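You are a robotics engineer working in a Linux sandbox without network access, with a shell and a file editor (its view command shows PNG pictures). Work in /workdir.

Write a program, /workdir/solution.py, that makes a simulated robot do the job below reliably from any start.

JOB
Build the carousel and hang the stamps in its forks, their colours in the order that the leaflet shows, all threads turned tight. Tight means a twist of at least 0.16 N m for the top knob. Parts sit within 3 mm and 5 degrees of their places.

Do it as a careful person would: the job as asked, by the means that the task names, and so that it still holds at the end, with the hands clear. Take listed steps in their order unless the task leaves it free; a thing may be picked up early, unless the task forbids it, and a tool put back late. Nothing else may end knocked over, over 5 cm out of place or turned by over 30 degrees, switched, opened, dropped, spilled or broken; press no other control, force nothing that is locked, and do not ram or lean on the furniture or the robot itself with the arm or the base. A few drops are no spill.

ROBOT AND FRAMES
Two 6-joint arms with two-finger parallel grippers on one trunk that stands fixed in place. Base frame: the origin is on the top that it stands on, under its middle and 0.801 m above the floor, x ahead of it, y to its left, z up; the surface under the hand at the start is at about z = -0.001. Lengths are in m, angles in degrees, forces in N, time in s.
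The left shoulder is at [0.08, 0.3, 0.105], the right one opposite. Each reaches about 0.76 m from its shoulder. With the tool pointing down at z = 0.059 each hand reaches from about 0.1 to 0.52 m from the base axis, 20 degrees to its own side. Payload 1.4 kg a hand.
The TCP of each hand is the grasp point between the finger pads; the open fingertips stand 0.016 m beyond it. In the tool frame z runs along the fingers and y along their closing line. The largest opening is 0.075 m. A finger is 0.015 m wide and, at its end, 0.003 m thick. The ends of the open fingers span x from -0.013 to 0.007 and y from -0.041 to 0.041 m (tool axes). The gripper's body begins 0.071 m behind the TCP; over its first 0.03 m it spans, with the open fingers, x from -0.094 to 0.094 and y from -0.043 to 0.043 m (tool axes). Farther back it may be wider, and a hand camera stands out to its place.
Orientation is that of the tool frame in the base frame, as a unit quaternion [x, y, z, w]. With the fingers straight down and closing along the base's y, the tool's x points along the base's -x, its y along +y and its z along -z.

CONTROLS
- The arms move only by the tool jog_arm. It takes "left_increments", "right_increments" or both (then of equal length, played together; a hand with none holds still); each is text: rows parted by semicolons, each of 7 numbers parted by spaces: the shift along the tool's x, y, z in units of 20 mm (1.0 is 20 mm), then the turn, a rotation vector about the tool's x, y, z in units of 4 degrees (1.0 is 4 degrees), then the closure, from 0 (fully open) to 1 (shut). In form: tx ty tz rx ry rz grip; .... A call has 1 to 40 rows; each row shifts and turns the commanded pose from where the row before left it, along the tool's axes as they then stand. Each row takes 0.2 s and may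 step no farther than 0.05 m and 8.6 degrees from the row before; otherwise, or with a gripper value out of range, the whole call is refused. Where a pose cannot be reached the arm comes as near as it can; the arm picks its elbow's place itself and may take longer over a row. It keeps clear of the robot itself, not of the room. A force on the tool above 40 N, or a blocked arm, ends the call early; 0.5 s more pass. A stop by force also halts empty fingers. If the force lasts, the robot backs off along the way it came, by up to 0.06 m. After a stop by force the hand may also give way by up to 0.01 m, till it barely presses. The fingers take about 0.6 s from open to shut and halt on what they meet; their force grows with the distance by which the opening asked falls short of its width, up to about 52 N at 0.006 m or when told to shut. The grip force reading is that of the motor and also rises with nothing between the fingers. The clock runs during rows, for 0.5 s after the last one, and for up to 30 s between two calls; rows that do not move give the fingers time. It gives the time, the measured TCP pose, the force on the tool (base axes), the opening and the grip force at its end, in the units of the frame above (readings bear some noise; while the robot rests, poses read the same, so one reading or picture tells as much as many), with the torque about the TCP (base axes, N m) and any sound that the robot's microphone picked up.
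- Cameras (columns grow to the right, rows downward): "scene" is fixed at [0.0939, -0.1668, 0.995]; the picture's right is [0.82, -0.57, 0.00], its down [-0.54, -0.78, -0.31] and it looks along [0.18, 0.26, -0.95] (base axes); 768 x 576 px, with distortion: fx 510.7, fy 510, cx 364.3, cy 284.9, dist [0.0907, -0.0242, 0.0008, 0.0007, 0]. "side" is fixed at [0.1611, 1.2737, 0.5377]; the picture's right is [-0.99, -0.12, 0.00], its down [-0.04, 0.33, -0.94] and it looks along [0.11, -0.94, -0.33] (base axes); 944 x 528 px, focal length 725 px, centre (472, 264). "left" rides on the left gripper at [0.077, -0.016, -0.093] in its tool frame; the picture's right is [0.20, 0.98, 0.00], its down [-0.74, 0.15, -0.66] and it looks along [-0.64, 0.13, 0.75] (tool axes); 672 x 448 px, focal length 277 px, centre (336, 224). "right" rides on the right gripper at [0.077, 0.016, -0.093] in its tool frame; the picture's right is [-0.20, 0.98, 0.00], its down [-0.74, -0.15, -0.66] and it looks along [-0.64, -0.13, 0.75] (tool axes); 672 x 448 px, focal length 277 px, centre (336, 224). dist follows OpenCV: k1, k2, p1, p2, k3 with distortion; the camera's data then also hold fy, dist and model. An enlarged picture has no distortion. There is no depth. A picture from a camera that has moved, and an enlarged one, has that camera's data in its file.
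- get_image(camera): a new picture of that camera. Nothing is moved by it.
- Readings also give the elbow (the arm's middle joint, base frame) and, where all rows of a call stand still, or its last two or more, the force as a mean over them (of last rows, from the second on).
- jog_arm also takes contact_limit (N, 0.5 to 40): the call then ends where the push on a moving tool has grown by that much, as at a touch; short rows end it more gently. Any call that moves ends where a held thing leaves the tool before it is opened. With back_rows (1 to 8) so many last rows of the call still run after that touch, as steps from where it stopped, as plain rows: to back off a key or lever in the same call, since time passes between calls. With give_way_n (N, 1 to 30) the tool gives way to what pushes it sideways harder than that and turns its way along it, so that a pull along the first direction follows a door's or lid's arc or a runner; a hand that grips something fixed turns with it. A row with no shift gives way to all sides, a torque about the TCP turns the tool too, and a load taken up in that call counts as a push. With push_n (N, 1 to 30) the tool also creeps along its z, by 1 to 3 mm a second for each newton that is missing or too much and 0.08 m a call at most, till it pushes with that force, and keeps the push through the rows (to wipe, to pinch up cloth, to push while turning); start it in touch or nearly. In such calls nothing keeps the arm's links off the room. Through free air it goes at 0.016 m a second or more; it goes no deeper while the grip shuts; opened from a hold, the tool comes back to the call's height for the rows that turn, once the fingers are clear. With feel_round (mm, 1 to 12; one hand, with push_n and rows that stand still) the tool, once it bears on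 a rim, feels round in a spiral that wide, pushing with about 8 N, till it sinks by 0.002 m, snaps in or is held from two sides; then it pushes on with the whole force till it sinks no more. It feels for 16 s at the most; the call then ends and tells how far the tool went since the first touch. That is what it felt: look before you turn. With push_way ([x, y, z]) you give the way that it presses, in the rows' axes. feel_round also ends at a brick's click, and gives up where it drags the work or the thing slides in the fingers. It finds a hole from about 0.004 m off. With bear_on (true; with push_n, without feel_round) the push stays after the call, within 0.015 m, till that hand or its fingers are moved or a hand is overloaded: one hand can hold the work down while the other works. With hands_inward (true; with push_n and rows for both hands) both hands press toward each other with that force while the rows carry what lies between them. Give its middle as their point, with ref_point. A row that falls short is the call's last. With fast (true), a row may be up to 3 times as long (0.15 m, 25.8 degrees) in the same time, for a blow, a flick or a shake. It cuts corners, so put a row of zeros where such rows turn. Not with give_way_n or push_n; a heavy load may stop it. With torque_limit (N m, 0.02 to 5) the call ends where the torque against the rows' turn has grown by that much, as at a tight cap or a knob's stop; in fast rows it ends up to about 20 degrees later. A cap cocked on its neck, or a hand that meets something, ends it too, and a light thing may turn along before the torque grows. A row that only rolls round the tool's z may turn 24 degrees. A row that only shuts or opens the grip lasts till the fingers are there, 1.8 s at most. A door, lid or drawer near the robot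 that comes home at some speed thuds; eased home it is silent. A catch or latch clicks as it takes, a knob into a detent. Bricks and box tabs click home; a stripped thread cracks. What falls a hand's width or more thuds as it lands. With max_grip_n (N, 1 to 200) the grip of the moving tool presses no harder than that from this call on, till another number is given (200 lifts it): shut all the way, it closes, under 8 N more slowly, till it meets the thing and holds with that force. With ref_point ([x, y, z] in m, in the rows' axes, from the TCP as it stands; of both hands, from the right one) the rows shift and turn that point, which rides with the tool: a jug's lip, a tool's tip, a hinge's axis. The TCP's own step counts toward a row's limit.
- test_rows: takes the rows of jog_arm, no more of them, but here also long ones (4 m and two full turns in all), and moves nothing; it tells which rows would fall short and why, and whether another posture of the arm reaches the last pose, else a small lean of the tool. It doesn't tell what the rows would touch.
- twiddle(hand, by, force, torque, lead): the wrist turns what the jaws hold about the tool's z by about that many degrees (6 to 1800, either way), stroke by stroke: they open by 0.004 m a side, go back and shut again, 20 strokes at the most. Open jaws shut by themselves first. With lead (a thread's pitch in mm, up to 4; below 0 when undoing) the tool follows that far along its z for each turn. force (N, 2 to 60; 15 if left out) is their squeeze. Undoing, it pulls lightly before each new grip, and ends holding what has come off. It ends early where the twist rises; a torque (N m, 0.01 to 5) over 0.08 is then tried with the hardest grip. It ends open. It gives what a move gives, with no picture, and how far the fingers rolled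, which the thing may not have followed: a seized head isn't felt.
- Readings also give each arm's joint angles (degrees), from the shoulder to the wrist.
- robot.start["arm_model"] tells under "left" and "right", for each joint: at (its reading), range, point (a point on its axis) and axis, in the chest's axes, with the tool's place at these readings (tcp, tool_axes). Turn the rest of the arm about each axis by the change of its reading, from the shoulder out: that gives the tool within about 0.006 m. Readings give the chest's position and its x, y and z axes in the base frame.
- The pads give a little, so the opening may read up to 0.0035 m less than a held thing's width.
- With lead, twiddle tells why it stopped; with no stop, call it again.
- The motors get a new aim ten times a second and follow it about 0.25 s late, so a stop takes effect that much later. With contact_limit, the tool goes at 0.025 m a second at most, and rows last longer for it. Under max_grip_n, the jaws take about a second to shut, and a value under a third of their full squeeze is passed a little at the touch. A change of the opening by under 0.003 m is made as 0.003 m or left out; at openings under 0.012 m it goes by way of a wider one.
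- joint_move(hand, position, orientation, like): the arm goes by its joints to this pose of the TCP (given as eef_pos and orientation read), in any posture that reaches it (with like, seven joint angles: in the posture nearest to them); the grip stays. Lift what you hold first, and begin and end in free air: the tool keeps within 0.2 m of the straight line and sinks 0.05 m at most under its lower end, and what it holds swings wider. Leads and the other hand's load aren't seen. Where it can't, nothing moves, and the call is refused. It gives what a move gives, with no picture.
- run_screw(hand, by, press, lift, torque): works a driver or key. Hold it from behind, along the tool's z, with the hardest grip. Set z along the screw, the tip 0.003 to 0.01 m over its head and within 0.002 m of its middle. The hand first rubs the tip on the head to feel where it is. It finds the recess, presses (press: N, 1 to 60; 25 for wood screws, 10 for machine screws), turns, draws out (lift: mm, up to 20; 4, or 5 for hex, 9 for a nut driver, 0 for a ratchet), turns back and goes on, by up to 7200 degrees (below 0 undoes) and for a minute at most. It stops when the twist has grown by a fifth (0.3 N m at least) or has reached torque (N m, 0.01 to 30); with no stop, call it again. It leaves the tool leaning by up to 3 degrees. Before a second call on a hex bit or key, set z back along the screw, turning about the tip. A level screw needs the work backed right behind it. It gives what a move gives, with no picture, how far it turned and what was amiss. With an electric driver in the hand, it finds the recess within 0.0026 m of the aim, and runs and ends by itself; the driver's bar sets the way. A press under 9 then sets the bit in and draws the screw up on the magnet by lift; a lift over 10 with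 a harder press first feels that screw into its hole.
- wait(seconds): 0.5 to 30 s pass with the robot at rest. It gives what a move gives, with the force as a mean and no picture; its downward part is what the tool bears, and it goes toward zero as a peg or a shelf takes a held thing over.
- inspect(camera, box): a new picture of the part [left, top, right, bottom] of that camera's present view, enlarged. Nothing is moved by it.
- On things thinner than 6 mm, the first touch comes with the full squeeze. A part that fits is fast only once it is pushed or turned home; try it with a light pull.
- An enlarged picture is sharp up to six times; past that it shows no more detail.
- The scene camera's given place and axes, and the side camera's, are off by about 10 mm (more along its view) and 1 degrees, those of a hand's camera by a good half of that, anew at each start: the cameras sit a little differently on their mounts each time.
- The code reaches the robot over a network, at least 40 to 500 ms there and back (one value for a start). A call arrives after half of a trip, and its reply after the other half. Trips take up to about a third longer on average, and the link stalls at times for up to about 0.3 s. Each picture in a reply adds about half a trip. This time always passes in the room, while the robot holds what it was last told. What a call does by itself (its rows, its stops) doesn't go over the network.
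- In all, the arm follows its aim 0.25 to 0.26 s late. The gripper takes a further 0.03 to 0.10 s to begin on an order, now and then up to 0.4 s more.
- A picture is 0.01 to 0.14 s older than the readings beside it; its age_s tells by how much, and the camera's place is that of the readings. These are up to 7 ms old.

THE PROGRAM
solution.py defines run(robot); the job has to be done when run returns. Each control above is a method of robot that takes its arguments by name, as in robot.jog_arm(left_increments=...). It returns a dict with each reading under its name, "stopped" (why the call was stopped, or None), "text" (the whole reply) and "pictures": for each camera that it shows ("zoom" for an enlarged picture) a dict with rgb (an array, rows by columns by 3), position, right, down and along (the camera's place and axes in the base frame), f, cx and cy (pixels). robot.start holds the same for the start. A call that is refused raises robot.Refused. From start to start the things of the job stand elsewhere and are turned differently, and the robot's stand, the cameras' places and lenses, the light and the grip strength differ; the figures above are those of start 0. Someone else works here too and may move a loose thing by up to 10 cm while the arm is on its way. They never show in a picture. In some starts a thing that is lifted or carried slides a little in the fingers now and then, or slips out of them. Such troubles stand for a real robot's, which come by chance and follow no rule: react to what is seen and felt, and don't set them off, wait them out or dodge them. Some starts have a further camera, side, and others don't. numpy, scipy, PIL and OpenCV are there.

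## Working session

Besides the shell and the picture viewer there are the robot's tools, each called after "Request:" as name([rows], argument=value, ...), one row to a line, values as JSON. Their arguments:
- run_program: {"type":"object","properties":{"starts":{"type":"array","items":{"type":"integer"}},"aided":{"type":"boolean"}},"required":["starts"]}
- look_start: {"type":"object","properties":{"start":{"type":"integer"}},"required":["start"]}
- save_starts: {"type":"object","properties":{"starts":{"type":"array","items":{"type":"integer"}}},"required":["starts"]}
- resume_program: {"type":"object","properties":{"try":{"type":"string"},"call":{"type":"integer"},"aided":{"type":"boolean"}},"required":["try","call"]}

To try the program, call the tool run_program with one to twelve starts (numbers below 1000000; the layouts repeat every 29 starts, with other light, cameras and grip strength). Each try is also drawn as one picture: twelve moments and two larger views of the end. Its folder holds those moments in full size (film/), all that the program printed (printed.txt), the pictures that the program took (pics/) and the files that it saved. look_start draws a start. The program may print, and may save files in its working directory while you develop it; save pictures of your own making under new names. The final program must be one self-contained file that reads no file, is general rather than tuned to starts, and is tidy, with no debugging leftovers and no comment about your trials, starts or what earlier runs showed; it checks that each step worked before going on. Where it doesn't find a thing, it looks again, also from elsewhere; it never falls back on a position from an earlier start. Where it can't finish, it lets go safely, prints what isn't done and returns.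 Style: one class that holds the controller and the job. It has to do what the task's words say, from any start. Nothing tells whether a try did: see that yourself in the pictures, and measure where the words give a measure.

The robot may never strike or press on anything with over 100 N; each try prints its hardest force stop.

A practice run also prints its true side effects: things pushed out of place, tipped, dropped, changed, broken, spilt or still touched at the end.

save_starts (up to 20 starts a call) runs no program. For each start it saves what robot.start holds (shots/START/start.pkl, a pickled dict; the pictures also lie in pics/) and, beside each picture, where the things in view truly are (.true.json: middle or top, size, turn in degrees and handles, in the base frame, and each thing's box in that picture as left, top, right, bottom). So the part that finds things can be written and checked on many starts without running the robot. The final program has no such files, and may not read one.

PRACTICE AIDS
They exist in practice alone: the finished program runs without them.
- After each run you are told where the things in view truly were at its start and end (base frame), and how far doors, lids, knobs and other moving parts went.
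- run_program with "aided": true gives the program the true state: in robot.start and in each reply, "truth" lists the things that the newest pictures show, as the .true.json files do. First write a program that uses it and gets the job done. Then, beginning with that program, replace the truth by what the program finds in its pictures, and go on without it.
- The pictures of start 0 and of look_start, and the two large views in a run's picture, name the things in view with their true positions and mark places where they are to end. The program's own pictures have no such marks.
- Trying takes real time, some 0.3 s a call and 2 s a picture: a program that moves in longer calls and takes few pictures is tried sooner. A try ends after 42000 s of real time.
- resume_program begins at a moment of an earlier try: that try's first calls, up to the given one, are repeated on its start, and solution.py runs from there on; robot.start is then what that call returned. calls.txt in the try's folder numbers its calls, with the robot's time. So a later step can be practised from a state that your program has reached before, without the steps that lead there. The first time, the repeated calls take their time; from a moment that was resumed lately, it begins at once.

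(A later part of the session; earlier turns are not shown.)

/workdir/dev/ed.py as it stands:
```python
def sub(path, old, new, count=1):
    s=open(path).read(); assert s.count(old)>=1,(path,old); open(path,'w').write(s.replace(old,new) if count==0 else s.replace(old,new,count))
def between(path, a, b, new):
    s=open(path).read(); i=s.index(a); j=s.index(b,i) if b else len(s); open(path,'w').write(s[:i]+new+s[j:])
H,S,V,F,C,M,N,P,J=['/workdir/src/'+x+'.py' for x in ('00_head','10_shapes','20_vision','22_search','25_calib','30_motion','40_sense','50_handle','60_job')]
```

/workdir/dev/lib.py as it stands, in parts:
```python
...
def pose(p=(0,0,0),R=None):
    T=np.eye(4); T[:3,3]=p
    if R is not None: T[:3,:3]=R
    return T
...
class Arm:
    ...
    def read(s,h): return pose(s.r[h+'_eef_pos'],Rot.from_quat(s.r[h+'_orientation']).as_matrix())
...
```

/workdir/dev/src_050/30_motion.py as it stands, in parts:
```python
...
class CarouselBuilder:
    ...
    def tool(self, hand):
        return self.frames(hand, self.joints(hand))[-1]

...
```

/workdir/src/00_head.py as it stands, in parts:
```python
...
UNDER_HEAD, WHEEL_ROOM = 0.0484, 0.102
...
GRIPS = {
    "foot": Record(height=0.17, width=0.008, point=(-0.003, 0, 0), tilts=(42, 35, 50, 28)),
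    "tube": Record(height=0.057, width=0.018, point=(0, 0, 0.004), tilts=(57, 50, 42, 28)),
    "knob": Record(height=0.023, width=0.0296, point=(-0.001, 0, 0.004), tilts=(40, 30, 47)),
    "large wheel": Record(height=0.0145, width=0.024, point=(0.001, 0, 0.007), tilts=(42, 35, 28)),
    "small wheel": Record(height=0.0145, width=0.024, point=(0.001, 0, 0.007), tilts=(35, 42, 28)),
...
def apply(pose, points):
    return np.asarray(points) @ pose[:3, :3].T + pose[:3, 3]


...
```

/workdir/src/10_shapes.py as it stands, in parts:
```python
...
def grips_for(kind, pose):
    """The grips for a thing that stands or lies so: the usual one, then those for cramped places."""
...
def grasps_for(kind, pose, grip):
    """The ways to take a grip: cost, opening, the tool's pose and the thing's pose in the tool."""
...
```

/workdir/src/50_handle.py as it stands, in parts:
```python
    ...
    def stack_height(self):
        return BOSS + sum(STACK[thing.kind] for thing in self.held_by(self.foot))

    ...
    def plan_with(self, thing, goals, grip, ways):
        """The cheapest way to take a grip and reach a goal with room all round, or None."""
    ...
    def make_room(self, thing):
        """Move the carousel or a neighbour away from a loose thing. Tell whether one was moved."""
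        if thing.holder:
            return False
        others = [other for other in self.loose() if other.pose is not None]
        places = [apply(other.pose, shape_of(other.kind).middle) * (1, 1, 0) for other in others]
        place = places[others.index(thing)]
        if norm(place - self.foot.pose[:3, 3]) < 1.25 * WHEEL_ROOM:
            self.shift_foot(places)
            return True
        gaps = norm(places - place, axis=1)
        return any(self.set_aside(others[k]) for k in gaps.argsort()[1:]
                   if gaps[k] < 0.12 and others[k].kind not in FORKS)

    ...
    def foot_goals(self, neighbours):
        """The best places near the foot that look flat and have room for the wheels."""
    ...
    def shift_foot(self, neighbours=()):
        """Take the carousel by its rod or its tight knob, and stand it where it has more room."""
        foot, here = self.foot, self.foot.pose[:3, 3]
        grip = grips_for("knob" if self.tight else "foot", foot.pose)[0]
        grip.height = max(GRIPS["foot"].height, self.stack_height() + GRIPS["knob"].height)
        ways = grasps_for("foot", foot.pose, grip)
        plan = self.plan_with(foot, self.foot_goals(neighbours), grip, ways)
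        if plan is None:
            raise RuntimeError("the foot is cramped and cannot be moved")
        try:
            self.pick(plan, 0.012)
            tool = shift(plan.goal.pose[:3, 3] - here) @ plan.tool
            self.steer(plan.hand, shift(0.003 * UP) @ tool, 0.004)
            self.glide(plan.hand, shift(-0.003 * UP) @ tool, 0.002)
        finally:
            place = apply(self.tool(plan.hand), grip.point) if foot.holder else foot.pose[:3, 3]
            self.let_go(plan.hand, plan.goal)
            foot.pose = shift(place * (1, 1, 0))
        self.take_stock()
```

```bash
cd /workdir && cat > /tmp/p1.py <<'EOF'
exec(open('dev/ed.py').read())
sub(P,'''        if norm(place - self.foot.pose[:3, 3]) < 1.25 * WHEEL_ROOM:
''','''        rod_is_free = self.stack_height() < GRIPS["foot"].height
        if rod_is_free and norm(place - self.foot.pose[:3, 3]) < 1.25 * WHEEL_ROOM:
''')
sub(P,'''        """Take the carousel by its rod or its tight knob, and stand it where it has more room."""
        foot, here = self.foot, self.foot.pose[:3, 3]
        grip = grips_for("knob" if self.tight else "foot", foot.pose)[0]
        grip.height = max(GRIPS["foot"].height, self.stack_height() + GRIPS["knob"].height)
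        ways = grasps_for("foot", foot.pose, grip)
        plan = self.plan_with(foot, self.foot_goals(neighbours), grip, ways)
''','''        """Take the carousel by its rod, and stand it nearby where it has more room."""
        foot, here = self.foot, self.foot.pose[:3, 3]
        plan = self.plan(foot, self.foot_goals(neighbours))
''')
sub(P,'''apply(self.tool(plan.hand), grip.point) if foot.holder''','''apply(self.tool(plan.hand), plan.grip.point) if foot.holder''')
EOF
python3 /tmp/p1.py; cat src/00_head.py
```

```text
"""Build the stamp carousel and hang the stamps in the order that the leaflet shows.

The program calibrates its cameras and arms against each other, finds the parts
with the scene camera, reads the leaflet and then takes the leaflet's steps in
order. Every grasp and every fit is guided and checked by matching the parts'
outlines in the pictures of the two hand cameras.

Lengths are in metres and angles in degrees; the shapes are drawn in millimetres.
A pose is a 4 x 4 matrix in the base frame.
"""
import re
from collections import Counter
from contextlib import contextmanager, suppress
from functools import lru_cache, partial
from itertools import combinations, product
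from types import SimpleNamespace as Record

import cv2
import numpy as np
from numpy.linalg import inv, norm
from scipy.optimize import linear_sum_assignment
from scipy.sparse.csgraph import dijkstra
from scipy.spatial import ConvexHull, cKDTree
from scipy.spatial.distance import cdist
from scipy.spatial.transform import Rotation

MM = 0.001
X, Y, UP = np.eye(3)

# The robot.
SIDE = {"left": 1, "right": -1}
OTHER = {"left": "right", "right": "left"}
JOINT_RANGE = np.array([[-148, 148], [-88, 118], [28, 175], [-88, 88], [2, 178], [-118, 118]])
UPPER_ARM, FOREARM, FOREARM_BEND, WRIST = 0.264, 0.2523, 13.76, 0.0741
TOOL_SIDE, TOOL_LENGTH = 0.044, 0.1663
STIFFNESS = np.array([5, 5, 5, 0.24, 0.24, 0.24])  # N m for each degree
FULL_OPENING, IDLE_OPENING = 0.075, 0.046
SPREAD, NARROW, RELEASE = 0.016, 0.01, 0.009
FINGERTIPS = np.array([0.002, 0, 0.012])
SCENE_DOUBT = [0.012] * 3 + [1] * 3
HAND_DOUBT = [0.006] * 3 + [0.6] * 3 + [1, 1, 1, 3, 3, 3] + [0.004] * 3 + [0.3] * 3
SAG = [0, 1, 0, 0, 0, 0]
JOINT_PLAY = [0.07, 0.07, 0.07, 0.12, 0.12, 0.2]
VIEW_DOUBT = [0.0015] * 3 + [0.25] * 3
PARKING = ((132, 0.45, 0.22, 30), (80, 0.33, 0.22, 28))
CARRYING = (62, 0.33, 0.22, 28)
OUTLOOKS = ((0.2, 0.19, 14), (0.22, 0.28, 36))
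MARGIN, FINGER_LEEWAY = 0.015, 0.004
BLOCKING_FORCE = 22  # N
WAYPOINTS = ((0.2, 0.2, 25), (0.24, 0.3, 48), (0.3, 0.34, 62))

# The kit.
BOARD, PEGS = 0.008, 0.026
BOSS, SHOULDER, ROD_TOP = 0.022, 0.194, 0.207
TUBE, HUB, PLATE = 0.068, 0.018, 0.0026
UNDER_HEAD, WHEEL_ROOM = 0.0484, 0.102
ROCKING, RIGHTING = 2.2, 15
TIGHT = 0.16  # N m
PARTS = [("large wheel", "bottle green"), ("small wheel", "bottle green"), ("tube", "steel"),
         ("tube", "steel"), ("knob", "black")]
STACK = {"tube": TUBE, "large wheel": HUB, "small wheel": HUB, "knob": 0}
STEPS = (["tube", "large wheel"] + ["large stamp"] * 6 + ["tube", "small wheel", "knob"]
         + ["small stamp"] * 4)
FORKS = {"large wheel": 6, "small wheel": 4}
FORK_RADIUS = {"large wheel": 0.072, "small wheel": 0.041}
STAMP_PAINTS = {"red": (165, 56, 48), "orange": (205, 112, 48), "yellow": (208, 172, 56),
                "green": (70, 122, 72), "blue": (60, 90, 142), "black": (48, 45, 43),
                "white": (212, 204, 198), "purple": (100, 72, 124), "teal": (62, 130, 130),
                "pink": (210, 142, 152)}
PAINTS = {**STAMP_PAINTS, "bottle green": (45, 62, 48), "steel": (140, 138, 138)}
GREYS = ("black", "white", "steel")
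WOOD, PAPER = (180, 150, 112), (215, 212, 196)

# For each kind of thing: the turn after which it looks the same, the height and radius of the
# spot by which it is first noticed, and the ways in which it lies when it has fallen over.
KINDS = {
    "foot": Record(period=0, spot=0.012, radius=0.05, sure=0.47, falls=[]),
    "tube": Record(period=0, spot=0.065, radius=0.008, sure=0.5, falls=[(X, 90)]),
    "knob": Record(period=0, spot=0.022, radius=0.015, sure=0.62, falls=[(X, 71), (X, 90), (X, 180)]),
    "large wheel": Record(period=60, spot=0.009, radius=0.045, sure=0.55, falls=[]),
    "small wheel": Record(period=90, spot=0.009, radius=0.045, sure=0.55, falls=[]),
    "large stamp": Record(period=180, spot=0.057, radius=0.012, sure=0.5, falls=[(X, 88), (Y, 100)]),
    "small stamp": Record(period=180, spot=0.057, radius=0.012, sure=0.5, falls=[(X, 88), (Y, 92.5)]),
}

# How each kind is held: the height on it and its width there, the place of that point in the
# tool's frame, and the tool's tilts, the best first.
STEEP, SHALLOW = (14, 0, -14), (0, 0, 0.008)
GRIPS = {
    "foot": Record(height=0.17, width=0.008, point=(-0.003, 0, 0), tilts=(42, 35, 50, 28)),
    "tube": Record(height=0.057, width=0.018, point=(0, 0, 0.004), tilts=(57, 50, 42, 28)),
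    "knob": Record(height=0.023, width=0.0296, point=(-0.001, 0, 0.004), tilts=(40, 30, 47)),
    "large wheel": Record(height=0.0145, width=0.024, point=(0.001, 0, 0.007), tilts=(42, 35, 28)),
    "small wheel": Record(height=0.0145, width=0.024, point=(0.001, 0, 0.007), tilts=(35, 42, 28)),
    "large stamp": Record(height=0.0595, width=0.024, point=SHALLOW, tilts=(28, 38, 48)),
    "small stamp": Record(height=0.0595, width=0.024, point=SHALLOW, tilts=(38, 28, 48)),
}
OTHER_HEIGHTS = {"tube": [0.04], "large stamp": [0.056, 0.01], "small stamp": [0.056, 0.01]}
LYING_TILTS = (-27, 40, -23, 32, -14, 14, 0)
LYING_TURNS = (0, 12, -12, 24, -24, 36, -36, 48, -48)
WIGGLES = ((-0.7, 0), (-1.5, 0), (-1.1, 0.7), (-1.1, -0.7), (0.3, 0), (-2.3, 0), (-2, 0.8), (-2, -0.8),
           (-0.1, 1), (-0.1, -1), (-1.1, 1.6), (-1.1, -1.6), (-3.2, 0), (1.3, 0))
GRASP_PLAY = [0.006] * 3 + [6] * 3
RAISED, SEATED = 0.009, -0.0025
PATIENCE = 16

# The pictures.
FAINT_EDGE, EDGE_DOUBT = 0.025, 0.00015
DIRECTIONS = 12
SEEN, CLEARLY_SEEN = 0.42, 0.62
DEPTHS, SLIDES = (0, -0.006, 0.006), (0.006, 0.012, 0.018)
MATCH_DOUBT = [0.0001] * 3 + [0.1] * 3
PLAY_ON_ROD = [0.0002] * 3 + [1, 1, 100]
RESTING = [0.006] * 3 + [0.7, 0.7, 6]


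# ---------------------------------------------------------------------- poses

def unit(v):
    v = np.asarray(v, float)
    return v / np.maximum(norm(v, axis=-1, keepdims=True), 1e-12)


def wrap(angle, period=360):
    return (angle + period / 2) % period - period / 2


def bearing(v):
    return np.degrees(np.arctan2(v[1], v[0]))


def heading(angle):
    return np.array([np.cos(np.radians(angle)), np.sin(np.radians(angle)), 0])


def shift(v):
    pose = np.eye(4)
    pose[:3, 3] = v
    return pose


def turn(axis, angle, about=(0, 0, 0)):
    """A turn about an axis through a point."""
    pose = np.eye(4)
    pose[:3, :3] = cv2.Rodrigues(unit(axis) * np.radians(angle))[0]
    pose[:3, 3] = about - pose[:3, :3] @ about
    return pose


def apply(pose, points):
    return np.asarray(points) @ pose[:3, :3].T + pose[:3, 3]


def nudge(pose, step):
    """The pose shifted by step[:3] and turned on the spot by the rotation vector step[3:]."""
    return shift(step[:3]) @ turn(step[3:], norm(step[3:]), pose[:3, 3]) @ pose


def offset(pose, goal):
    """The step by which nudge takes the pose to the goal."""
    spin = Rotation.from_matrix(goal[:3, :3] @ pose[:3, :3].T).as_rotvec(degrees=True)
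    return np.r_[goal[:3, 3] - pose[:3, 3], spin]


def leverage(arm):
    """The matrix that turns a small step of a body into that of a point so far from it."""
    matrix = np.eye(6)
    matrix[:3, 3:] = np.radians(np.cross(np.eye(3), arm)).T
    return matrix


def lean(pose):
    return np.degrees(np.arccos(np.clip(pose[2, 2], -1, 1)))


def is_lying(pose):
    return 40 < lean(pose) < 140


def is_aslant(pose):
    return 4 < lean(pose) < 176


def upright(pose):
    """The pose turned by the shortest way till its z points up."""
    return turn(np.cross(pose[:3, 2], UP), lean(pose), pose[:3, 3]) @ pose


def tool_pose(point, facing, tilt, roll=0):
    """The tool at a point, facing a bearing, its fingers raised by tilt from straight down."""
    return shift(point) @ turn(UP, facing) @ turn(Y, 180 - tilt) @ turn(UP, roll)


def withdrawn(tool, back, up):
    """The tool, or each of an array of tools, moved level against the way it faces, and up."""
    moved = tool.copy()
    moved[..., :3, 3] += back * unit(np.cross(UP, tool[..., :3, 1])) + up * UP
    return moved


def obliqueness(tools, entries):
    """The cost of tools that do not face the way in from a level entry, and so see it badly."""
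    ways = unit(entries * (1, 1, 0))
    aslant = norm(ways, axis=-1) - (unit(np.cross(UP, tools[..., :3, 1])) * ways).sum(-1)
    return np.where(aslant < 1.2, 4 * aslant + 10 * aslant ** 2, np.inf)


def table_goal(pose, cost, back=0.01):
    return Record(pose=pose, cost=cost, spin=0, entry=0.04 * UP, exit=(back, 0.04))


def picking_path(tool):
    """The tool's poses for a grasp: hovering over all that stands, before the thing and at it."""
    before = tool @ shift(-0.024 * UP)
    return [shift(np.clip(0.14 - before[2, 3], 0.01, 0.06) * UP) @ before, before, tool]


# ----------------------------------------------------------------- kinematics

def arm_base(hand):
    return np.array([0.06, 0.3 * SIDE[hand], 0.105])


def arm_frames(hand, joints):
    """The frame at each joint, with the tool's pose last, and the joints' axes."""
    side, pose, frames, axes = SIDE[hand], shift(arm_base(hand)), [], []
    links = [(-side * UP, 0.02 * X), (Y, UPPER_ARM * UP),
             (Y, apply(turn(Y, -FOREARM_BEND), FOREARM * UP)), (Y, WRIST * UP),
             (-side * X, 0 * X), (-side * UP, TOOL_SIDE * X + TOOL_LENGTH * UP)]
    for (axis, link), angle in zip(links, joints - np.array([0, 0, 0, 0, 90, 0])):
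        pose = pose @ turn(axis, angle)
        frames.append(pose)
        axes.append(pose[:3, :3] @ axis)
        pose = pose @ shift(link)
    return np.array(frames + [pose]), np.array(axes)


def arm_joints(hand, pose):
    """The six joint angles that bring the tool to a pose, or to each of an array of poses."""
    side = SIDE[hand]
    wrist = (shift(-arm_base(hand)) @ pose @ (-TOOL_SIDE, 0, -TOOL_LENGTH, 1)).T
    swing = np.arctan2(wrist[1], wrist[0])
    x, y, up = np.swapaxes(pose.T[:3, :3], 0, 1)
    out, left = x * np.cos(swing) + y * np.sin(swing), y * np.cos(swing) - x * np.sin(swing)
    pitch, yaw = np.arctan2(out[2], -up[2]), np.arcsin(np.clip(left[2], -1, 1))
    reach = np.hypot(wrist[0], wrist[1]) - 0.02 - WRIST * np.sin(pitch)
    height = wrist[2] + WRIST * np.cos(pitch)
    fold = (reach ** 2 + height ** 2 - UPPER_ARM ** 2 - FOREARM ** 2) / (2 * UPPER_ARM * FOREARM)
    bend = np.arccos(np.clip(fold, -1, 1))
    shoulder = np.arctan2(reach, height) - np.arctan2(FOREARM * np.sin(bend),
                                                      UPPER_ARM + FOREARM * np.cos(bend))
    elbow = bend + np.radians(FOREARM_BEND)
    back = -out * np.cos(pitch) - up * np.sin(pitch)
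    return wrap(np.degrees([-side * swing, shoulder, elbow, np.pi - pitch - shoulder - elbow,
                            np.pi / 2 + side * yaw, side * np.arctan2(back[1], back[0])])).T


def joint_margin(joints):
    return np.minimum(joints - JOINT_RANGE[:, 0], JOINT_RANGE[:, 1] - joints).min(-1)


def strain(joints, leeway=0):
    """How awkward a posture is; without bound where it is out of the joints' range."""
    margin = np.minimum(joint_margin(joints), (joints[..., 2] - JOINT_RANGE[2, 0]) / 2.5) + leeway
    terms = [np.maximum(joints[..., 1] - 15, 0) / 25, (joints[..., 4] - 90) / 60, joints[..., 5] / 100,
             np.maximum(14 - margin, 0) / 6]
    return np.where(margin > 5, np.square(terms).sum(0), np.inf)


def posture(hand, outward, reach, height, tilt):
    """The joints with the arm swung outward by an angle and the tool so far out, up and tilted."""
    way = outward * SIDE[hand]
    place = arm_base(hand) * (1, 1, 0) + reach * heading(way) + height * UP
    return arm_joints(hand, tool_pose(place, way, tilt))


def parked(hand):
    return posture(hand, *PARKING[0])


def pressing(hand, joints, force):
    """The aim at which the soft joints stay in a posture and press straight down with a force."""
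    frames, axes = arm_frames(hand, joints)
    return joints - force * np.cross(axes, frames[-1, :3, 3] - frames[:6, :3, 3])[:, 2] / STIFFNESS


def travel(start, end):
    """About how far the hand moves from one posture to another."""
    return norm(np.radians(end - start) * (0.35, 0.4, 0.35, 0.25, 0.17, 0.12), axis=-1)


def steps_through(hand, postures):
    """The tool's steps, each in its own axes, from posture to posture."""
    poses = [arm_frames(hand, joints)[0][-1] for joints in postures]
    return np.array([offset(np.eye(4), inv(a) @ b) for a, b in zip(poses, poses[1:])])


def increments(hand, steps, opening):
    """The steps as the argument that jog_arm and test_rows take."""
    rows = [(*step[:3] / 0.02, *step[3:] / 4, 1 - opening / FULL_OPENING) for step in steps]
    return {hand + "_increments": "; ".join(" ".join(f"{value:.5f}" for value in row) for row in rows)}
```

```bash
cd /workdir && cat src/10_shapes.py; cat dev/build.sh
```

```text
# --------------------------------------------------------------------- shapes

def lathe(*profile, sides=32):
    """The corners of a round solid, from pairs of radius and height."""
    ring = np.array([heading(angle) for angle in np.arange(sides) * 360 / sides])
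    return np.vstack([radius * ring + height * UP for radius, height in profile])


def prism(corners, low, high):
    return np.array([(x, y, z) for x, y in corners for z in (low, high)], float)


def block(xs, ys, zs):
    return np.array(list(product(xs, ys, zs)), float)


def wheel_solids(name):
    yield lathe((12, 0), (12, 18)), True
    yield lathe((4.3, 17), (4.3, 18.15)), False
    r = FORK_RADIUS[name] / MM
    fork = [block((9, r - 11), (-5, 5), (0.3, 2.6)), block((r - 12, r - 5.7), (-11, 11), (0.3, 2.6))]
    tine = prism([(r - 7, 5.5), (r + 12, 5.5), (r + 16, 9.5), (r + 16, 11), (r - 7, 11)], 0.3, 2.6)
    lip = block((r + 12, r + 16), (8, 11), (2, 4.6))
    fork += [part * (1, side, 1) for part in (tine, lip) for side in (1, -1)]
    for index, corners in product(range(FORKS[name]), fork):
        yield apply(turn(UP, index * 360 / FORKS[name]), corners), True


def solids_of(kind):
    """The convex solids of a kind of body, and whether each has its colour.

    The kinds 1 and -1 are the two fingers. The sheen is a tube that lies on the work top, which
    its flanks mirror. The column is the foot with both tubes on it, and the sweep is
    the room that the finished carousel takes.
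    """
    if kind in FORKS:
        return list(wheel_solids(kind))
    if kind == "foot":
        return [(lathe((60, 0), (60, 6), (20, 15), sides=64), True),
                (lathe((20, 14.5), (12, 22)), True),
                (lathe((4, 20), (4, 194.3)), False),
                (lathe((3.75, 194), (3.75, 205.6), (2.5, 207)), False)]
    if kind == "column":
        return solids_of("foot") + [(lathe((9, 22), (9, 176)), False)]
    if kind == "sweep":
        return [(lathe((90, 40), (90, 112), (55, 200), (15, 228)), False)]
    if kind in ("tube", "sheen"):
        return [(lathe((9, 0), (9, 68), sides=32 if kind == "tube" else 72), True),
                (lathe((4.3, -0.15), (4.3, 68.15)), False)]
    if kind == "knob":
        return [(lathe((9, 0), (9, 15)), True),
                (lathe((9.3, 14.3), (14.8, 17), (14.8, 28), (9, 33)), True)]
    if kind in (1, -1):
        return finger_solids(kind, 0)
    if kind == "open jaws":
        return finger_solids(1, 37.5) + finger_solids(-1, 37.5)
    if kind == "palm":
        return [(block((-92, 5), (-43, 43), (-92, -61)), False),
                (lathe((29, -200), (29, -90), sides=12) - 44 * X, False)]
    half = {"large stamp": 19.9, "small stamp": 13.9}[kind]
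    return [(block((1 - half, half - 1), (-9, 9), (0, 4)), False),
            (block((-half, half), (-9.9, 9.9), (3, 17)), False),
            (lathe((6.5, 17.15), (4.5, 21.7), sides=20), True),
            (lathe((4.5, 20), (4.5, 49), sides=20), True),
            (lathe((11.2, 48.4), (11.9, 52.7), (11.9, 62), (8.5, 66.8), (4.5, 68), sides=24), True)]


def finger_solids(side, gap):
    """One finger in the tool's frame, its pad so far from the middle."""
    tip = [(-4, 0, 13.7), (6.9, 0, 13.7), (-4, 2.2, 13.7), (6.9, 2.2, 13.7)]
    knuckle = [(-32.6, 0.7, -14.3), (6.7, 0.7, -14.3), (-32.6, 7, -14.3), (6.7, 7.5, -14.3)]
    middle = [(-46, 1, -26), (6.6, 1, -26), (-46, 11, -26), (6.6, 12, -26)]
    root = [(-93, 1.5, -42), (-93, 12, -42), (-93, 1.5, -62), (-93, 24, -62),
            (6.4, 1.8, -62), (6.4, 24, -54), (6.4, 24, -62)]
    return [((corners + gap * Y) * (1, side, 1), False)
            for corners in (tip + knuckle, knuckle + middle, middle + root)]


def hull_edges(hull):
    """Short pieces of a solid's edges: middle, run and the normals of the two faces."""
    pieces = []
    for face, corner in product(range(len(hull.simplices)), range(3)):
        other = hull.neighbors[face, corner]
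        normals = hull.equations[[face, other], :3]
        if other > face and normals[0] @ normals[1] < 0.99999:
            start, end = hull.points[np.delete(hull.simplices[face], corner)]
            count = int(np.ceil(norm(end - start) / (1.5 * MM)))
            run = (end - start) / count
            pieces += [(start + run * (k + 0.5), run, *normals) for k in range(count)]
    return np.array(pieces)


def hull_skin(hull):
    """Points spread over a solid's faces, with their normals."""
    faces = hull.points[hull.simplices]
    areas = norm(np.cross(faces[:, 1] - faces[:, 0], faces[:, 2] - faces[:, 0]), axis=1) / 2
    chosen = spread_over(areas, int(areas.sum() / (2 * MM) ** 2) + 1)
    mix = np.random.default_rng(0).dirichlet((1, 1, 1), len(chosen))
    return np.stack([(faces[chosen] * mix[:, :, None]).sum(1), hull.equations[chosen, :3]], 1)


def spread_over(weights, count):
    """So many indices, each as often as its weight asks."""
    total = np.cumsum(weights)
    return np.searchsorted(total, (np.arange(count) + 0.5) * total[-1] / count)


def thinned(points, spacing):
    return points[np.unique(np.round(points / spacing), axis=0, return_index=True)[1]]


@lru_cache(maxsize=None)
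def shape_of(kind):
    """The solids, edges, painted skin and point cloud of a kind of body."""
    drawn = solids_of(kind)
    hulls = [ConvexHull(corners * MM) for corners, _ in drawn]
    solids = [Record(planes=np.unique(hull.equations.round(6), axis=0), middle=hull.points.mean(0),
                     size=norm(hull.points - hull.points.mean(0), axis=1).max()) for hull in hulls]

    def exposed(samples, own):
        for solid in solids:
            if solid is not own:
                depth = (samples[:, 0] @ solid.planes[:, :3].T + solid.planes[:, 3]).max(1)
                samples = samples[depth > 0.1 * MM]
        return samples

    edges = np.vstack([exposed(hull_edges(hull), own) for hull, own in zip(hulls, solids)])
    skins = [exposed(hull_skin(hull), own) for hull, own in zip(hulls, solids)]
    skin = np.vstack(skins)
    painted = np.repeat([coloured for _, coloured in drawn], [len(part) for part in skins])
    cloud = thinned(np.vstack([edges[:, 0], skin[:, 0]]), 3 * MM)
    middle = (cloud.min(0) + cloud.max(0)) / 2
    return Record(solids=solids, edges=edges, skin=skin[painted], cloud=cloud, middle=middle,
                  size=norm(cloud - middle, axis=1).max(),
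                  sharp=(edges[:, 2] * edges[:, 3]).sum(1) < 0.5)


def guise(kind, pose):
    """The kind of body as which a loose thing shows."""
    return "sheen" if kind == "tube" and is_lying(pose) else kind


def span(kind, grasp):
    """How far apart the fingers have to be to pass a thing that lies so in the tool's frame."""
    x, y, z = apply(grasp, shape_of(kind).cloud).T
    return 2 * np.abs(y[(z < 0.014) & (x < 0.009) & (x > z - 0.02)]).max(initial=0)


def grips_for(kind, pose):
    """The grips for a thing that stands or lies so: the usual one, then those for cramped places."""
    usual = GRIPS[kind]
    if not is_lying(pose):
        return [Record(height=usual.height, width=usual.width, point=point, tilts=tilts, spread=spread)
                for point, tilts, spread in ((usual.point, (*usual.tilts, *STEEP), SPREAD),
                                             (0.0095 * UP, (*usual.tilts, 21, 56, *STEEP), NARROW))]
    cloud, across = shape_of(kind).cloud, unit(np.cross(pose[:3, 2], UP)) @ pose[:3, :3]
    return [Record(height=height, width=np.ptp(cloud[np.abs(cloud[:, 2] - height) < 0.003] @ across),
                   point=SHALLOW, tilts=LYING_TILTS, spread=spread)
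            for height in [usual.height] + OTHER_HEIGHTS.get(kind, []) for spread in (SPREAD, NARROW)]


def grasps_for(kind, pose, grip):
    """The ways to take a grip: cost, opening, the tool's pose and the thing's pose in the tool."""
    poses, ways = [pose] + [pose @ turn(X, 180, TUBE / 2 * UP)] * (kind == "tube"), []
    for pose in poses if is_lying(pose) else [min(poses, key=lean)]:
        facings, slant = [(0, facing) for facing in range(0, 360, 10)], np.eye(4)
        if is_lying(pose):
            facings = [(abs(angle) / 5, bearing(pose[:3, 2]) + end + angle)
                       for end in (0, 180) for angle in LYING_TURNS]
        elif kind in FORKS:
            spoke, period = bearing(-pose[:3, 0]), KINDS[kind].period
            facings = [(max(24 - abs(wrap(facing - spoke, period)), 0) / 5, facing)
                       for _, facing in facings]
            slant = turn(np.cross(UP, pose[:3, 2]), wrap(lean(pose), 180))
        handle = shift(apply(pose, grip.height * UP)) @ slant
        for (cost, facing), (rank, tilt) in product(facings, enumerate(grip.tilts)):
            tool = handle @ tool_pose(0, facing, tilt) @ inv(shift(grip.point))
            excess = max(span(kind, inv(tool) @ pose) - grip.width, 0) * is_lying(pose)
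            opening = grip.width + grip.spread + 0.8 * excess
            if excess < 1.5 * grip.spread and opening < FULL_OPENING:
                ways.append((cost + 0.7 * rank + excess / 0.003, opening, tool, inv(tool) @ pose))
    return ways


def gripper_bodies(tool, opening):
    """The palm and the fingers, as pairs of kind and pose."""
    return [("palm", tool)] + [(side, tool @ shift(side * opening / 2 * Y)) for side in (1, -1)]


def hidden(points, eye, kind, pose, margin):
    """Which of the points a body, grown by the margin, hides from the eye."""
    points, eye = apply(inv(pose), points), apply(inv(pose), eye)
    rays, covered = unit(points - eye), np.zeros(len(points), bool)
    for solid in shape_of(kind).solids:
        way = solid.middle - eye
        near = ~covered & (way @ way - (rays @ way) ** 2 < (solid.size + abs(margin)) ** 2)
        if near.any():
            here = points[near] @ solid.planes[:, :3].T + solid.planes[:, 3] - margin
            there = solid.planes[:, :3] @ eye + solid.planes[:, 3] - margin
            crossing = here / (here - there + 1e-15)
            covered[near] = (np.where(here > there, crossing, 0).max(1)
                             < np.where(here < there, crossing, 1).min(1))
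    return covered
#!/bin/bash
# usage: build.sh [experiment.py]
cd /workdir
if [ -z "$1" ]; then cat src/*.py > solution.py; else cat src/*.py dev/harness.py "$@" > solution.py; fi
python3 -m py_compile solution.py && wc -l solution.py
```

```bash
cd /workdir && dev/build.sh && awk 'length>104' solution.py | wc -l && cp solution.py dev/final_053.py && rm -rf dev/src_053 && cp -r src dev/src_053 && python3 -m pyflakes solution.py 2>&1 | head; df -h /workdir | tail -1
```

```text
2546 solution.py
0
python3.13: No module named pyflakes
/dev/vda        252G   24G   59G  29% /
```

Request:
run_program(starts=[45,46,48,49,76])

```text
start 45: the program ran to its end; ended at 1493 s after 1347 calls; force stops 0; side effects: none; picture: runs/053_start45/film.png
truly, at the start (base frame, m): carousel foot middle [0.319, 0.234, 0.097], turned -15.0 degrees; spacer tube middle [0.209, -0.105, 0.028], turned 41.0 degrees; large wheel middle [0.346, 0.043, 0.011], turned -79.0 degrees; office stamp middle [0.266, 0.433, 0.036], turned -154.0 degrees; office stamp middle [0.27, 0.516, 0.036], turned -64.0 degrees; office stamp middle [0.21, 0.572, 0.036], turned -79.0 degrees; office stamp middle [0.153, 0.565, 0.036], turned -155.0 degrees; office stamp middle [0.172, 0.418, 0.036], turned -79.0 degrees; office stamp middle [0.252, 0.361, 0.036], turned -79.0 degrees; spacer tube middle [0.313, -0.139, 0.036], turned -79.0 degrees; small wheel middle [0.418, -0.135, 0.011], turned 171.0 degrees; office stamp middle [0.277, 0.586, 0.036], turned -79.0 degrees; office stamp middle [0.158, 0.489, 0.036], turned -79.0 degrees; office stamp middle [0.186, 0.347, 0.036], turned -79.0 degrees; office stamp middle [0.205, 0.47, 0.036], turned -98.0 degrees; top knob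 middle [0.166, 0.191, 0.01], turned -145.0 degrees
truly, at the end (base frame, m): carousel foot middle [0.32, 0.24, 0.097], turned -64.0 degrees; spacer tube middle [0.321, 0.24, 0.136], turned 6.0 degrees; large wheel middle [0.32, 0.239, 0.093], turned -2.0 degrees; office stamp middle [0.358, 0.299, 0.073], turned -32.0 degrees; office stamp middle [0.286, 0.302, 0.073], turned -150.0 degrees; office stamp middle [0.249, 0.241, 0.073], turned -92.0 degrees; office stamp middle [0.282, 0.179, 0.073], turned 147.0 degrees; office stamp middle [0.353, 0.176, 0.073], turned 27.0 degrees; office stamp middle [0.391, 0.236, 0.073], turned 89.0 degrees; spacer tube middle [0.32, 0.239, 0.05], turned -48.0 degrees; small wheel middle [0.32, 0.239, 0.179], turned -112.0 degrees; office stamp middle [0.304, 0.202, 0.159], turned -24.0 degrees; office stamp middle [0.357, 0.223, 0.159], turned 67.0 degrees; office stamp middle [0.337, 0.279, 0.159], turned 158.0 degrees; office stamp middle [0.283, 0.254, 0.159], turned -112.0 degrees; top knob middle [0.32, 0.24, 0.205], turned 127.0 degrees
The carousel is built and filled.

start 46: the program ran to its end; ended at 1271 s after 1041 calls; force stops 0; side effects: none; picture: runs/053_start46/film.png
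truly, at the start (base frame, m): carousel foot middle [0.362, 0.137, 0.094], turned 2.0 degrees; spacer tube middle [0.171, -0.031, 0.025], turned -131.0 degrees; large wheel middle [0.335, -0.04, 0.008], turned -98.0 degrees; office stamp middle [0.428, 0.352, 0.033], turned -141.0 degrees; office stamp middle [0.436, 0.446, 0.033], turned -59.0 degrees; office stamp middle [0.356, 0.488, 0.033], turned 80.0 degrees; office stamp middle [0.318, 0.514, 0.033], turned -98.0 degrees; office stamp middle [0.363, 0.384, 0.033], turned -46.0 degrees; office stamp middle [0.446, 0.267, 0.033], turned -39.0 degrees; spacer tube middle [0.243, -0.2, 0.033], turned -98.0 degrees; small wheel middle [0.342, -0.2, 0.008], turned -98.0 degrees; office stamp middle [0.452, 0.495, 0.033], turned -98.0 degrees; office stamp middle [0.307, 0.443, 0.033], turned -98.0 degrees; office stamp middle [0.286, 0.301, 0.033], turned -98.0 degrees; office stamp middle [0.403, 0.506, 0.033], turned -94.0 degrees; top knob middle [0.223, 0.211, 0.008], turned 80.0 degrees
truly, at the end (base frame, m): carousel foot middle [0.367, 0.142, 0.094], turned -30.0 degrees; spacer tube middle [0.367, 0.142, 0.133], turned -120.0 degrees; large wheel middle [0.368, 0.142, 0.09], turned 180.0 degrees; office stamp middle [0.403, 0.08, 0.07], turned 30.0 degrees; office stamp middle [0.439, 0.141, 0.07], turned 89.0 degrees; office stamp middle [0.404, 0.203, 0.07], turned -30.0 degrees; office stamp middle [0.332, 0.203, 0.07], turned -150.0 degrees; office stamp middle [0.297, 0.143, 0.07], turned -90.0 degrees; office stamp middle [0.331, 0.081, 0.07], turned -31.0 degrees; spacer tube middle [0.368, 0.142, 0.047], turned -145.0 degrees; small wheel middle [0.368, 0.142, 0.176], turned 111.0 degrees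; office stamp middle [0.405, 0.157, 0.156], turned 113.0 degrees; office stamp middle [0.354, 0.18, 0.156], turned -158.0 degrees; office stamp middle [0.33, 0.129, 0.156], turned -70.0 degrees; office stamp middle [0.383, 0.105, 0.156], turned 23.0 degrees; top knob middle [0.367, 0.142, 0.202], turned 78.0 degrees
The carousel is built and filled.

start 48: the program ran to its end; ended at 1905 s after 1417 calls; force stops 0; side effects: none; picture: runs/053_start48/film.png
truly, at the start (base frame, m): carousel foot middle [0.318, 0.102, 0.1], turned -90.0 degrees; spacer tube middle [0.164, -0.002, 0.031], turned -87.0 degrees; large wheel middle [0.308, -0.097, 0.014], turned -100.0 degrees; office stamp middle [0.346, 0.305, 0.039], turned -100.0 degrees; office stamp middle [0.426, 0.364, 0.039], turned -100.0 degrees; office stamp middle [0.436, 0.415, 0.039], turned 153.0 degrees; office stamp middle [0.304, 0.458, 0.039], turned -100.0 degrees; office stamp middle [0.279, 0.316, 0.039], turned -100.0 degrees; office stamp middle [0.388, 0.219, 0.039], turned -104.0 degrees; spacer tube middle [0.241, -0.275, 0.039], turned -7.0 degrees; small wheel middle [0.329, -0.286, 0.014], turned 162.0 degrees; office stamp middle [0.394, 0.3, 0.039], turned 47.0 degrees; office stamp middle [0.383, 0.458, 0.039], turned -57.0 degrees; office stamp middle [0.267, 0.245, 0.039], turned -100.0 degrees; office stamp middle [0.377, 0.356, 0.039], turned 102.0 degrees; top knob middle [0.21, 0.104, 0.013], turned -146.0 degrees
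truly, at the end (base frame, m): carousel foot middle [0.325, 0.108, 0.1], turned -149.0 degrees; spacer tube middle [0.325, 0.108, 0.053], turned -156.0 degrees; large wheel middle [0.325, 0.108, 0.096], turned 24.0 degrees; office stamp middle [0.268, 0.15, 0.076], turned -126.0 degrees; office stamp middle [0.26, 0.079, 0.076], turned -68.0 degrees; office stamp middle [0.316, 0.036, 0.076], turned 174.0 degrees; office stamp middle [0.382, 0.065, 0.076], turned 53.0 degrees; office stamp middle [0.389, 0.137, 0.076], turned 115.0 degrees; office stamp middle [0.333, 0.178, 0.076], turned 174.0 degrees; spacer tube middle [0.325, 0.108, 0.139], turned -35.0 degrees; small wheel middle [0.325, 0.108, 0.182], turned -75.0 degrees; office stamp middle [0.286, 0.097, 0.162], turned 104.0 degrees; office stamp middle [0.336, 0.069, 0.162], turned 14.0 degrees; office stamp middle [0.364, 0.117, 0.162], turned 103.0 degrees; office stamp middle [0.315, 0.146, 0.162], turned 17.0 degrees; top knob middle [0.325, 0.108, 0.208], turned -133.0 degrees
Looking again: the small wheel slipped out of the fingers.
Looking again: the small wheel slipped out of the fingers.
The carousel is built and filled.

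start 49: the program ran to its end; ended at 1468 s after 1415 calls; force stops 0; side effects: none; picture: runs/053_start49/film.png
truly, at the start (base frame, m): carousel foot middle [0.267, 0.105, 0.101], turned -88.0 degrees; spacer tube middle [0.184, -0.118, 0.04], turned 136.0 degrees; large wheel middle [0.309, -0.088, 0.015], turned -101.0 degrees; office stamp middle [0.339, 0.295, 0.04], turned -101.0 degrees; office stamp middle [0.399, 0.337, 0.04], turned 172.0 degrees; office stamp middle [0.368, 0.436, 0.04], turned -101.0 degrees; office stamp middle [0.301, 0.45, 0.04], turned -101.0 degrees; office stamp middle [0.382, 0.293, 0.04], turned 73.0 degrees; office stamp middle [0.402, 0.118, 0.009], turned -14.0 degrees; spacer tube middle [0.209, -0.244, 0.04], turned -101.0 degrees; small wheel middle [0.338, -0.283, 0.015], turned 89.0 degrees; office stamp middle [0.434, 0.423, 0.04], turned -101.0 degrees; office stamp middle [0.305, 0.352, 0.04], turned 44.0 degrees; office stamp middle [0.258, 0.238, 0.04], turned -101.0 degrees; office stamp middle [0.291, 0.295, 0.04], turned 174.0 degrees; top knob middle [0.14, -0.064, 0.014], turned 21.0 degrees
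truly, at the end (base frame, m): carousel foot middle [0.27, 0.107, 0.101], turned -160.0 degrees; spacer tube middle [0.27, 0.107, 0.054], turned 94.0 degrees; large wheel middle [0.27, 0.107, 0.097], turned 3.0 degrees; office stamp middle [0.237, 0.044, 0.077], turned -27.0 degrees; office stamp middle [0.309, 0.046, 0.077], turned -148.0 degrees; office stamp middle [0.341, 0.111, 0.077], turned 94.0 degrees; office stamp middle [0.303, 0.169, 0.077], turned 153.0 degrees; office stamp middle [0.232, 0.167, 0.077], turned 33.0 degrees; office stamp middle [0.199, 0.102, 0.077], turned 93.0 degrees; spacer tube middle [0.27, 0.107, 0.14], turned -102.0 degrees; small wheel middle [0.27, 0.107, 0.183], turned -59.0 degrees; office stamp middle [0.291, 0.072, 0.163], turned 32.0 degrees; office stamp middle [0.305, 0.128, 0.163], turned -61.0 degrees; office stamp middle [0.25, 0.142, 0.163], turned -151.0 degrees; office stamp middle [0.234, 0.087, 0.163], turned 121.0 degrees; top knob middle [0.27, 0.107, 0.209], turned -87.0 degrees
The carousel is built and filled.

start 76: the program ran to its end; ended at 2066 s after 2116 calls; force stops 0; side effects: none; picture: runs/053_start76/film.png
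truly, at the start (base frame, m): carousel foot middle [0.284, 0.087, 0.095], turned 124.0 degrees; spacer tube middle [0.166, -0.005, 0.025], turned -125.0 degrees; large wheel middle [0.298, -0.118, 0.008], turned -104.0 degrees; office stamp middle [0.405, 0.279, 0.033], turned -180.0 degrees; office stamp middle [0.457, 0.345, 0.033], turned -139.0 degrees; office stamp middle [0.389, 0.434, 0.033], turned -15.0 degrees; office stamp middle [0.334, 0.436, 0.033], turned -104.0 degrees; office stamp middle [0.358, 0.349, 0.033], turned 97.0 degrees; office stamp middle [0.473, 0.123, 0.003], turned -136.0 degrees; spacer tube middle [0.243, -0.246, 0.033], turned 131.0 degrees; small wheel middle [0.32, -0.312, 0.008], turned -15.0 degrees; office stamp middle [0.466, 0.403, 0.033], turned -104.0 degrees; office stamp middle [0.303, 0.332, 0.033], turned 107.0 degrees; office stamp middle [0.282, 0.226, 0.033], turned -104.0 degrees; office stamp middle [0.344, 0.285, 0.033], turned -129.0 degrees; top knob middle [0.157, -0.222, 0.016], turned 97.0 degrees
truly, at the end (base frame, m): carousel foot middle [0.225, 0.129, 0.095], turned 66.0 degrees; spacer tube middle [0.224, 0.129, 0.047], turned -155.0 degrees; large wheel middle [0.225, 0.128, 0.09], turned 40.0 degrees; office stamp middle [0.279, 0.174, 0.07], turned 130.0 degrees; office stamp middle [0.213, 0.199, 0.07], turned -170.0 degrees; office stamp middle [0.159, 0.154, 0.07], turned -111.0 degrees; office stamp middle [0.171, 0.082, 0.07], turned -51.0 degrees; office stamp middle [0.237, 0.058, 0.07], turned -171.0 degrees; office stamp middle [0.292, 0.104, 0.07], turned -111.0 degrees; spacer tube middle [0.225, 0.129, 0.133], turned 116.0 degrees; small wheel middle [0.225, 0.128, 0.176],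 turned -167.0 degrees; office stamp middle [0.264, 0.139, 0.156], turned 105.0 degrees; office stamp middle [0.215, 0.167, 0.156], turned 15.0 degrees; office stamp middle [0.186, 0.119, 0.156], turned -77.0 degrees; office stamp middle [0.235, 0.089, 0.156], turned 15.0 degrees; top knob middle [0.225, 0.129, 0.202], turned 108.0 degrees
Looking again: the small wheel sticks on the rod.
The carousel is built and filled.
```

```bash
cd /workdir && cmp solution.py dev/final_053.py && cat dev/judge.py && ls runs/053_start45 && grep -l "truly" -r runs/053_start45/*.txt
```

```text
"""usage: judge.py < text with 'truly, at the end' lines"""
import sys,re,numpy as np
def wrap(a,p): return (a+p/2)%p-p/2
for l in sys.stdin:
    it=re.findall(r'([a-z ]+) middle \[([^\]]*)\], turned (\S+)',l)
    if len(it)<10: continue
    P=np.array([[float(x) for x in p.split(',')] for _,p,_ in it])*1000; Yw=[float(y) for *_,y in it]
    if len(it)!=16: print('only',len(it)); continue
    D=P-P[0]; want=[0,-47,-4]+[-24]*6+[39,82]+[62]*4+[107.5]
    print('dz',np.round(D[:,2]-want).astype(int),'axis',np.round(np.hypot(*D[[1,2,9,10,15],:2].T)))
    for w,idx,R,per in((2,range(3,9),72,60),(10,range(11,15),41,90)):
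        d=P[list(idx)]-P[w]; b=np.degrees(np.arctan2(d[:,1],d[:,0]))
        print('   r',np.round(np.hypot(d[:,0],d[:,1])-R,1),'steps',np.round(wrap(np.diff(b),360)),'yaw',[round(wrap(Yw[i]-Yw[w]-90,per)) for i in idx])
calls.txt
film
film.png
pics
printed.txt
solution.py
```

```bash
cd /workdir && cat > dev/judge2.py <<'EOF'
"""stdin lines: name: large wheel x y yaw; 6 stamps x y yaw; small wheel; 4 stamps (mm)"""
import sys,numpy as np
def wrap(a,p): return (a+p/2)%p-p/2
for l in sys.stdin:
    if ':' not in l: continue
    n,l=l.split(':'); A=np.array([[float(x) for x in p.split()] for p in l.split(';')]); out=n
    for w,idx,R,per in((0,range(1,7),72,60),(7,range(8,12),41,90)):
        d=A[list(idx),:2]-A[w,:2]; b=np.degrees(np.arctan2(d[:,1],d[:,0]))
        out+=f"  r {np.round(np.hypot(*d.T)-R,1)} steps {np.round(wrap(np.diff(b),360)).astype(int)} yaw {[round(wrap(A[i,2]-A[w,2]-90,per)) for i in idx]}"
    print(out)
EOF
python3 dev/judge2.py <<'EOF'
45: 320 239 -2; 358 299 -32; 286 302 -150; 249 241 -92; 282 179 147; 353 176 27; 391 236 89; 320 239 -112; 304 202 -24; 357 223 67; 337 279 158; 283 254 -112
46: 368 142 180; 403 80 30; 439 141 89; 404 203 -30; 332 203 -150; 297 143 -90; 331 81 -31; 368 142 111; 405 157 113; 354 180 -158; 330 129 -70; 383 105 23
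48: 325 108 24; 268 150 -126; 260 79 -68; 316 36 174; 382 65 53; 389 137 115; 333 178 174; 325 108 -75; 286 97 104; 336 69 14; 364 117 103; 315 146 17
49: 270 107 3; 237 44 -27; 309 46 -148; 341 111 94; 303 169 153; 232 167 33; 199 102 93; 270 107 -59; 291 72 32; 305 128 -61; 250 142 -151; 234 87 121
76: 225 128 40; 279 174 130; 213 199 -170; 159 154 -111; 171 82 -51; 237 58 -171; 292 104 -111; 225 128 -167; 264 139 105; 215 167 15; 186 119 -77; 235 89 15
EOF
```

```text
45  r [-1.  -0.4 -1.  -1.  -0.9 -0.9] steps [61 60 59 60 60] yaw [0, 2, 0, -1, -1, 1]  r [-0.7 -0.7  2.5 -1.1] steps [90 90 91] yaw [-2, -1, 0, 0]
46  r [-0.8 -1.  -1.2 -1.2 -1.  -0.7] steps [60 60 61 59 60] yaw [0, -1, 0, 0, 0, -1]  r [-1.1 -0.5 -0.8 -1.1] steps [88 89 93] yaw [2, 1, -1, 2]
48  r [-1.2 -0.8  0.6 -0.6 -1.7 -1.5] steps [60 59 60 61 59] yaw [0, -2, 0, -1, 1, 0]  r [-0.5 -0.5 -1.  -1.7] steps [90 87 92] yaw [-1, -1, -2, 2]
49  r [-0.9  0.4 -0.9 -1.8 -1.  -0.8] steps [60 61 59 60 62] yaw [0, -1, 1, 0, 0, 0]  r [-0.2 -0.2 -0.7  0.2] steps [90 89 89] yaw [1, -2, -2, 0]
76  r [-1.1  0.  -1.1 -1.1 -1.  -0.8] steps [59 59 62 59 61] yaw [0, 0, -1, -1, -1, -1]  r [-0.5 -0.7 -1.  -0.7] steps [89 89 91] yaw [2, 2, 0, 2]
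```

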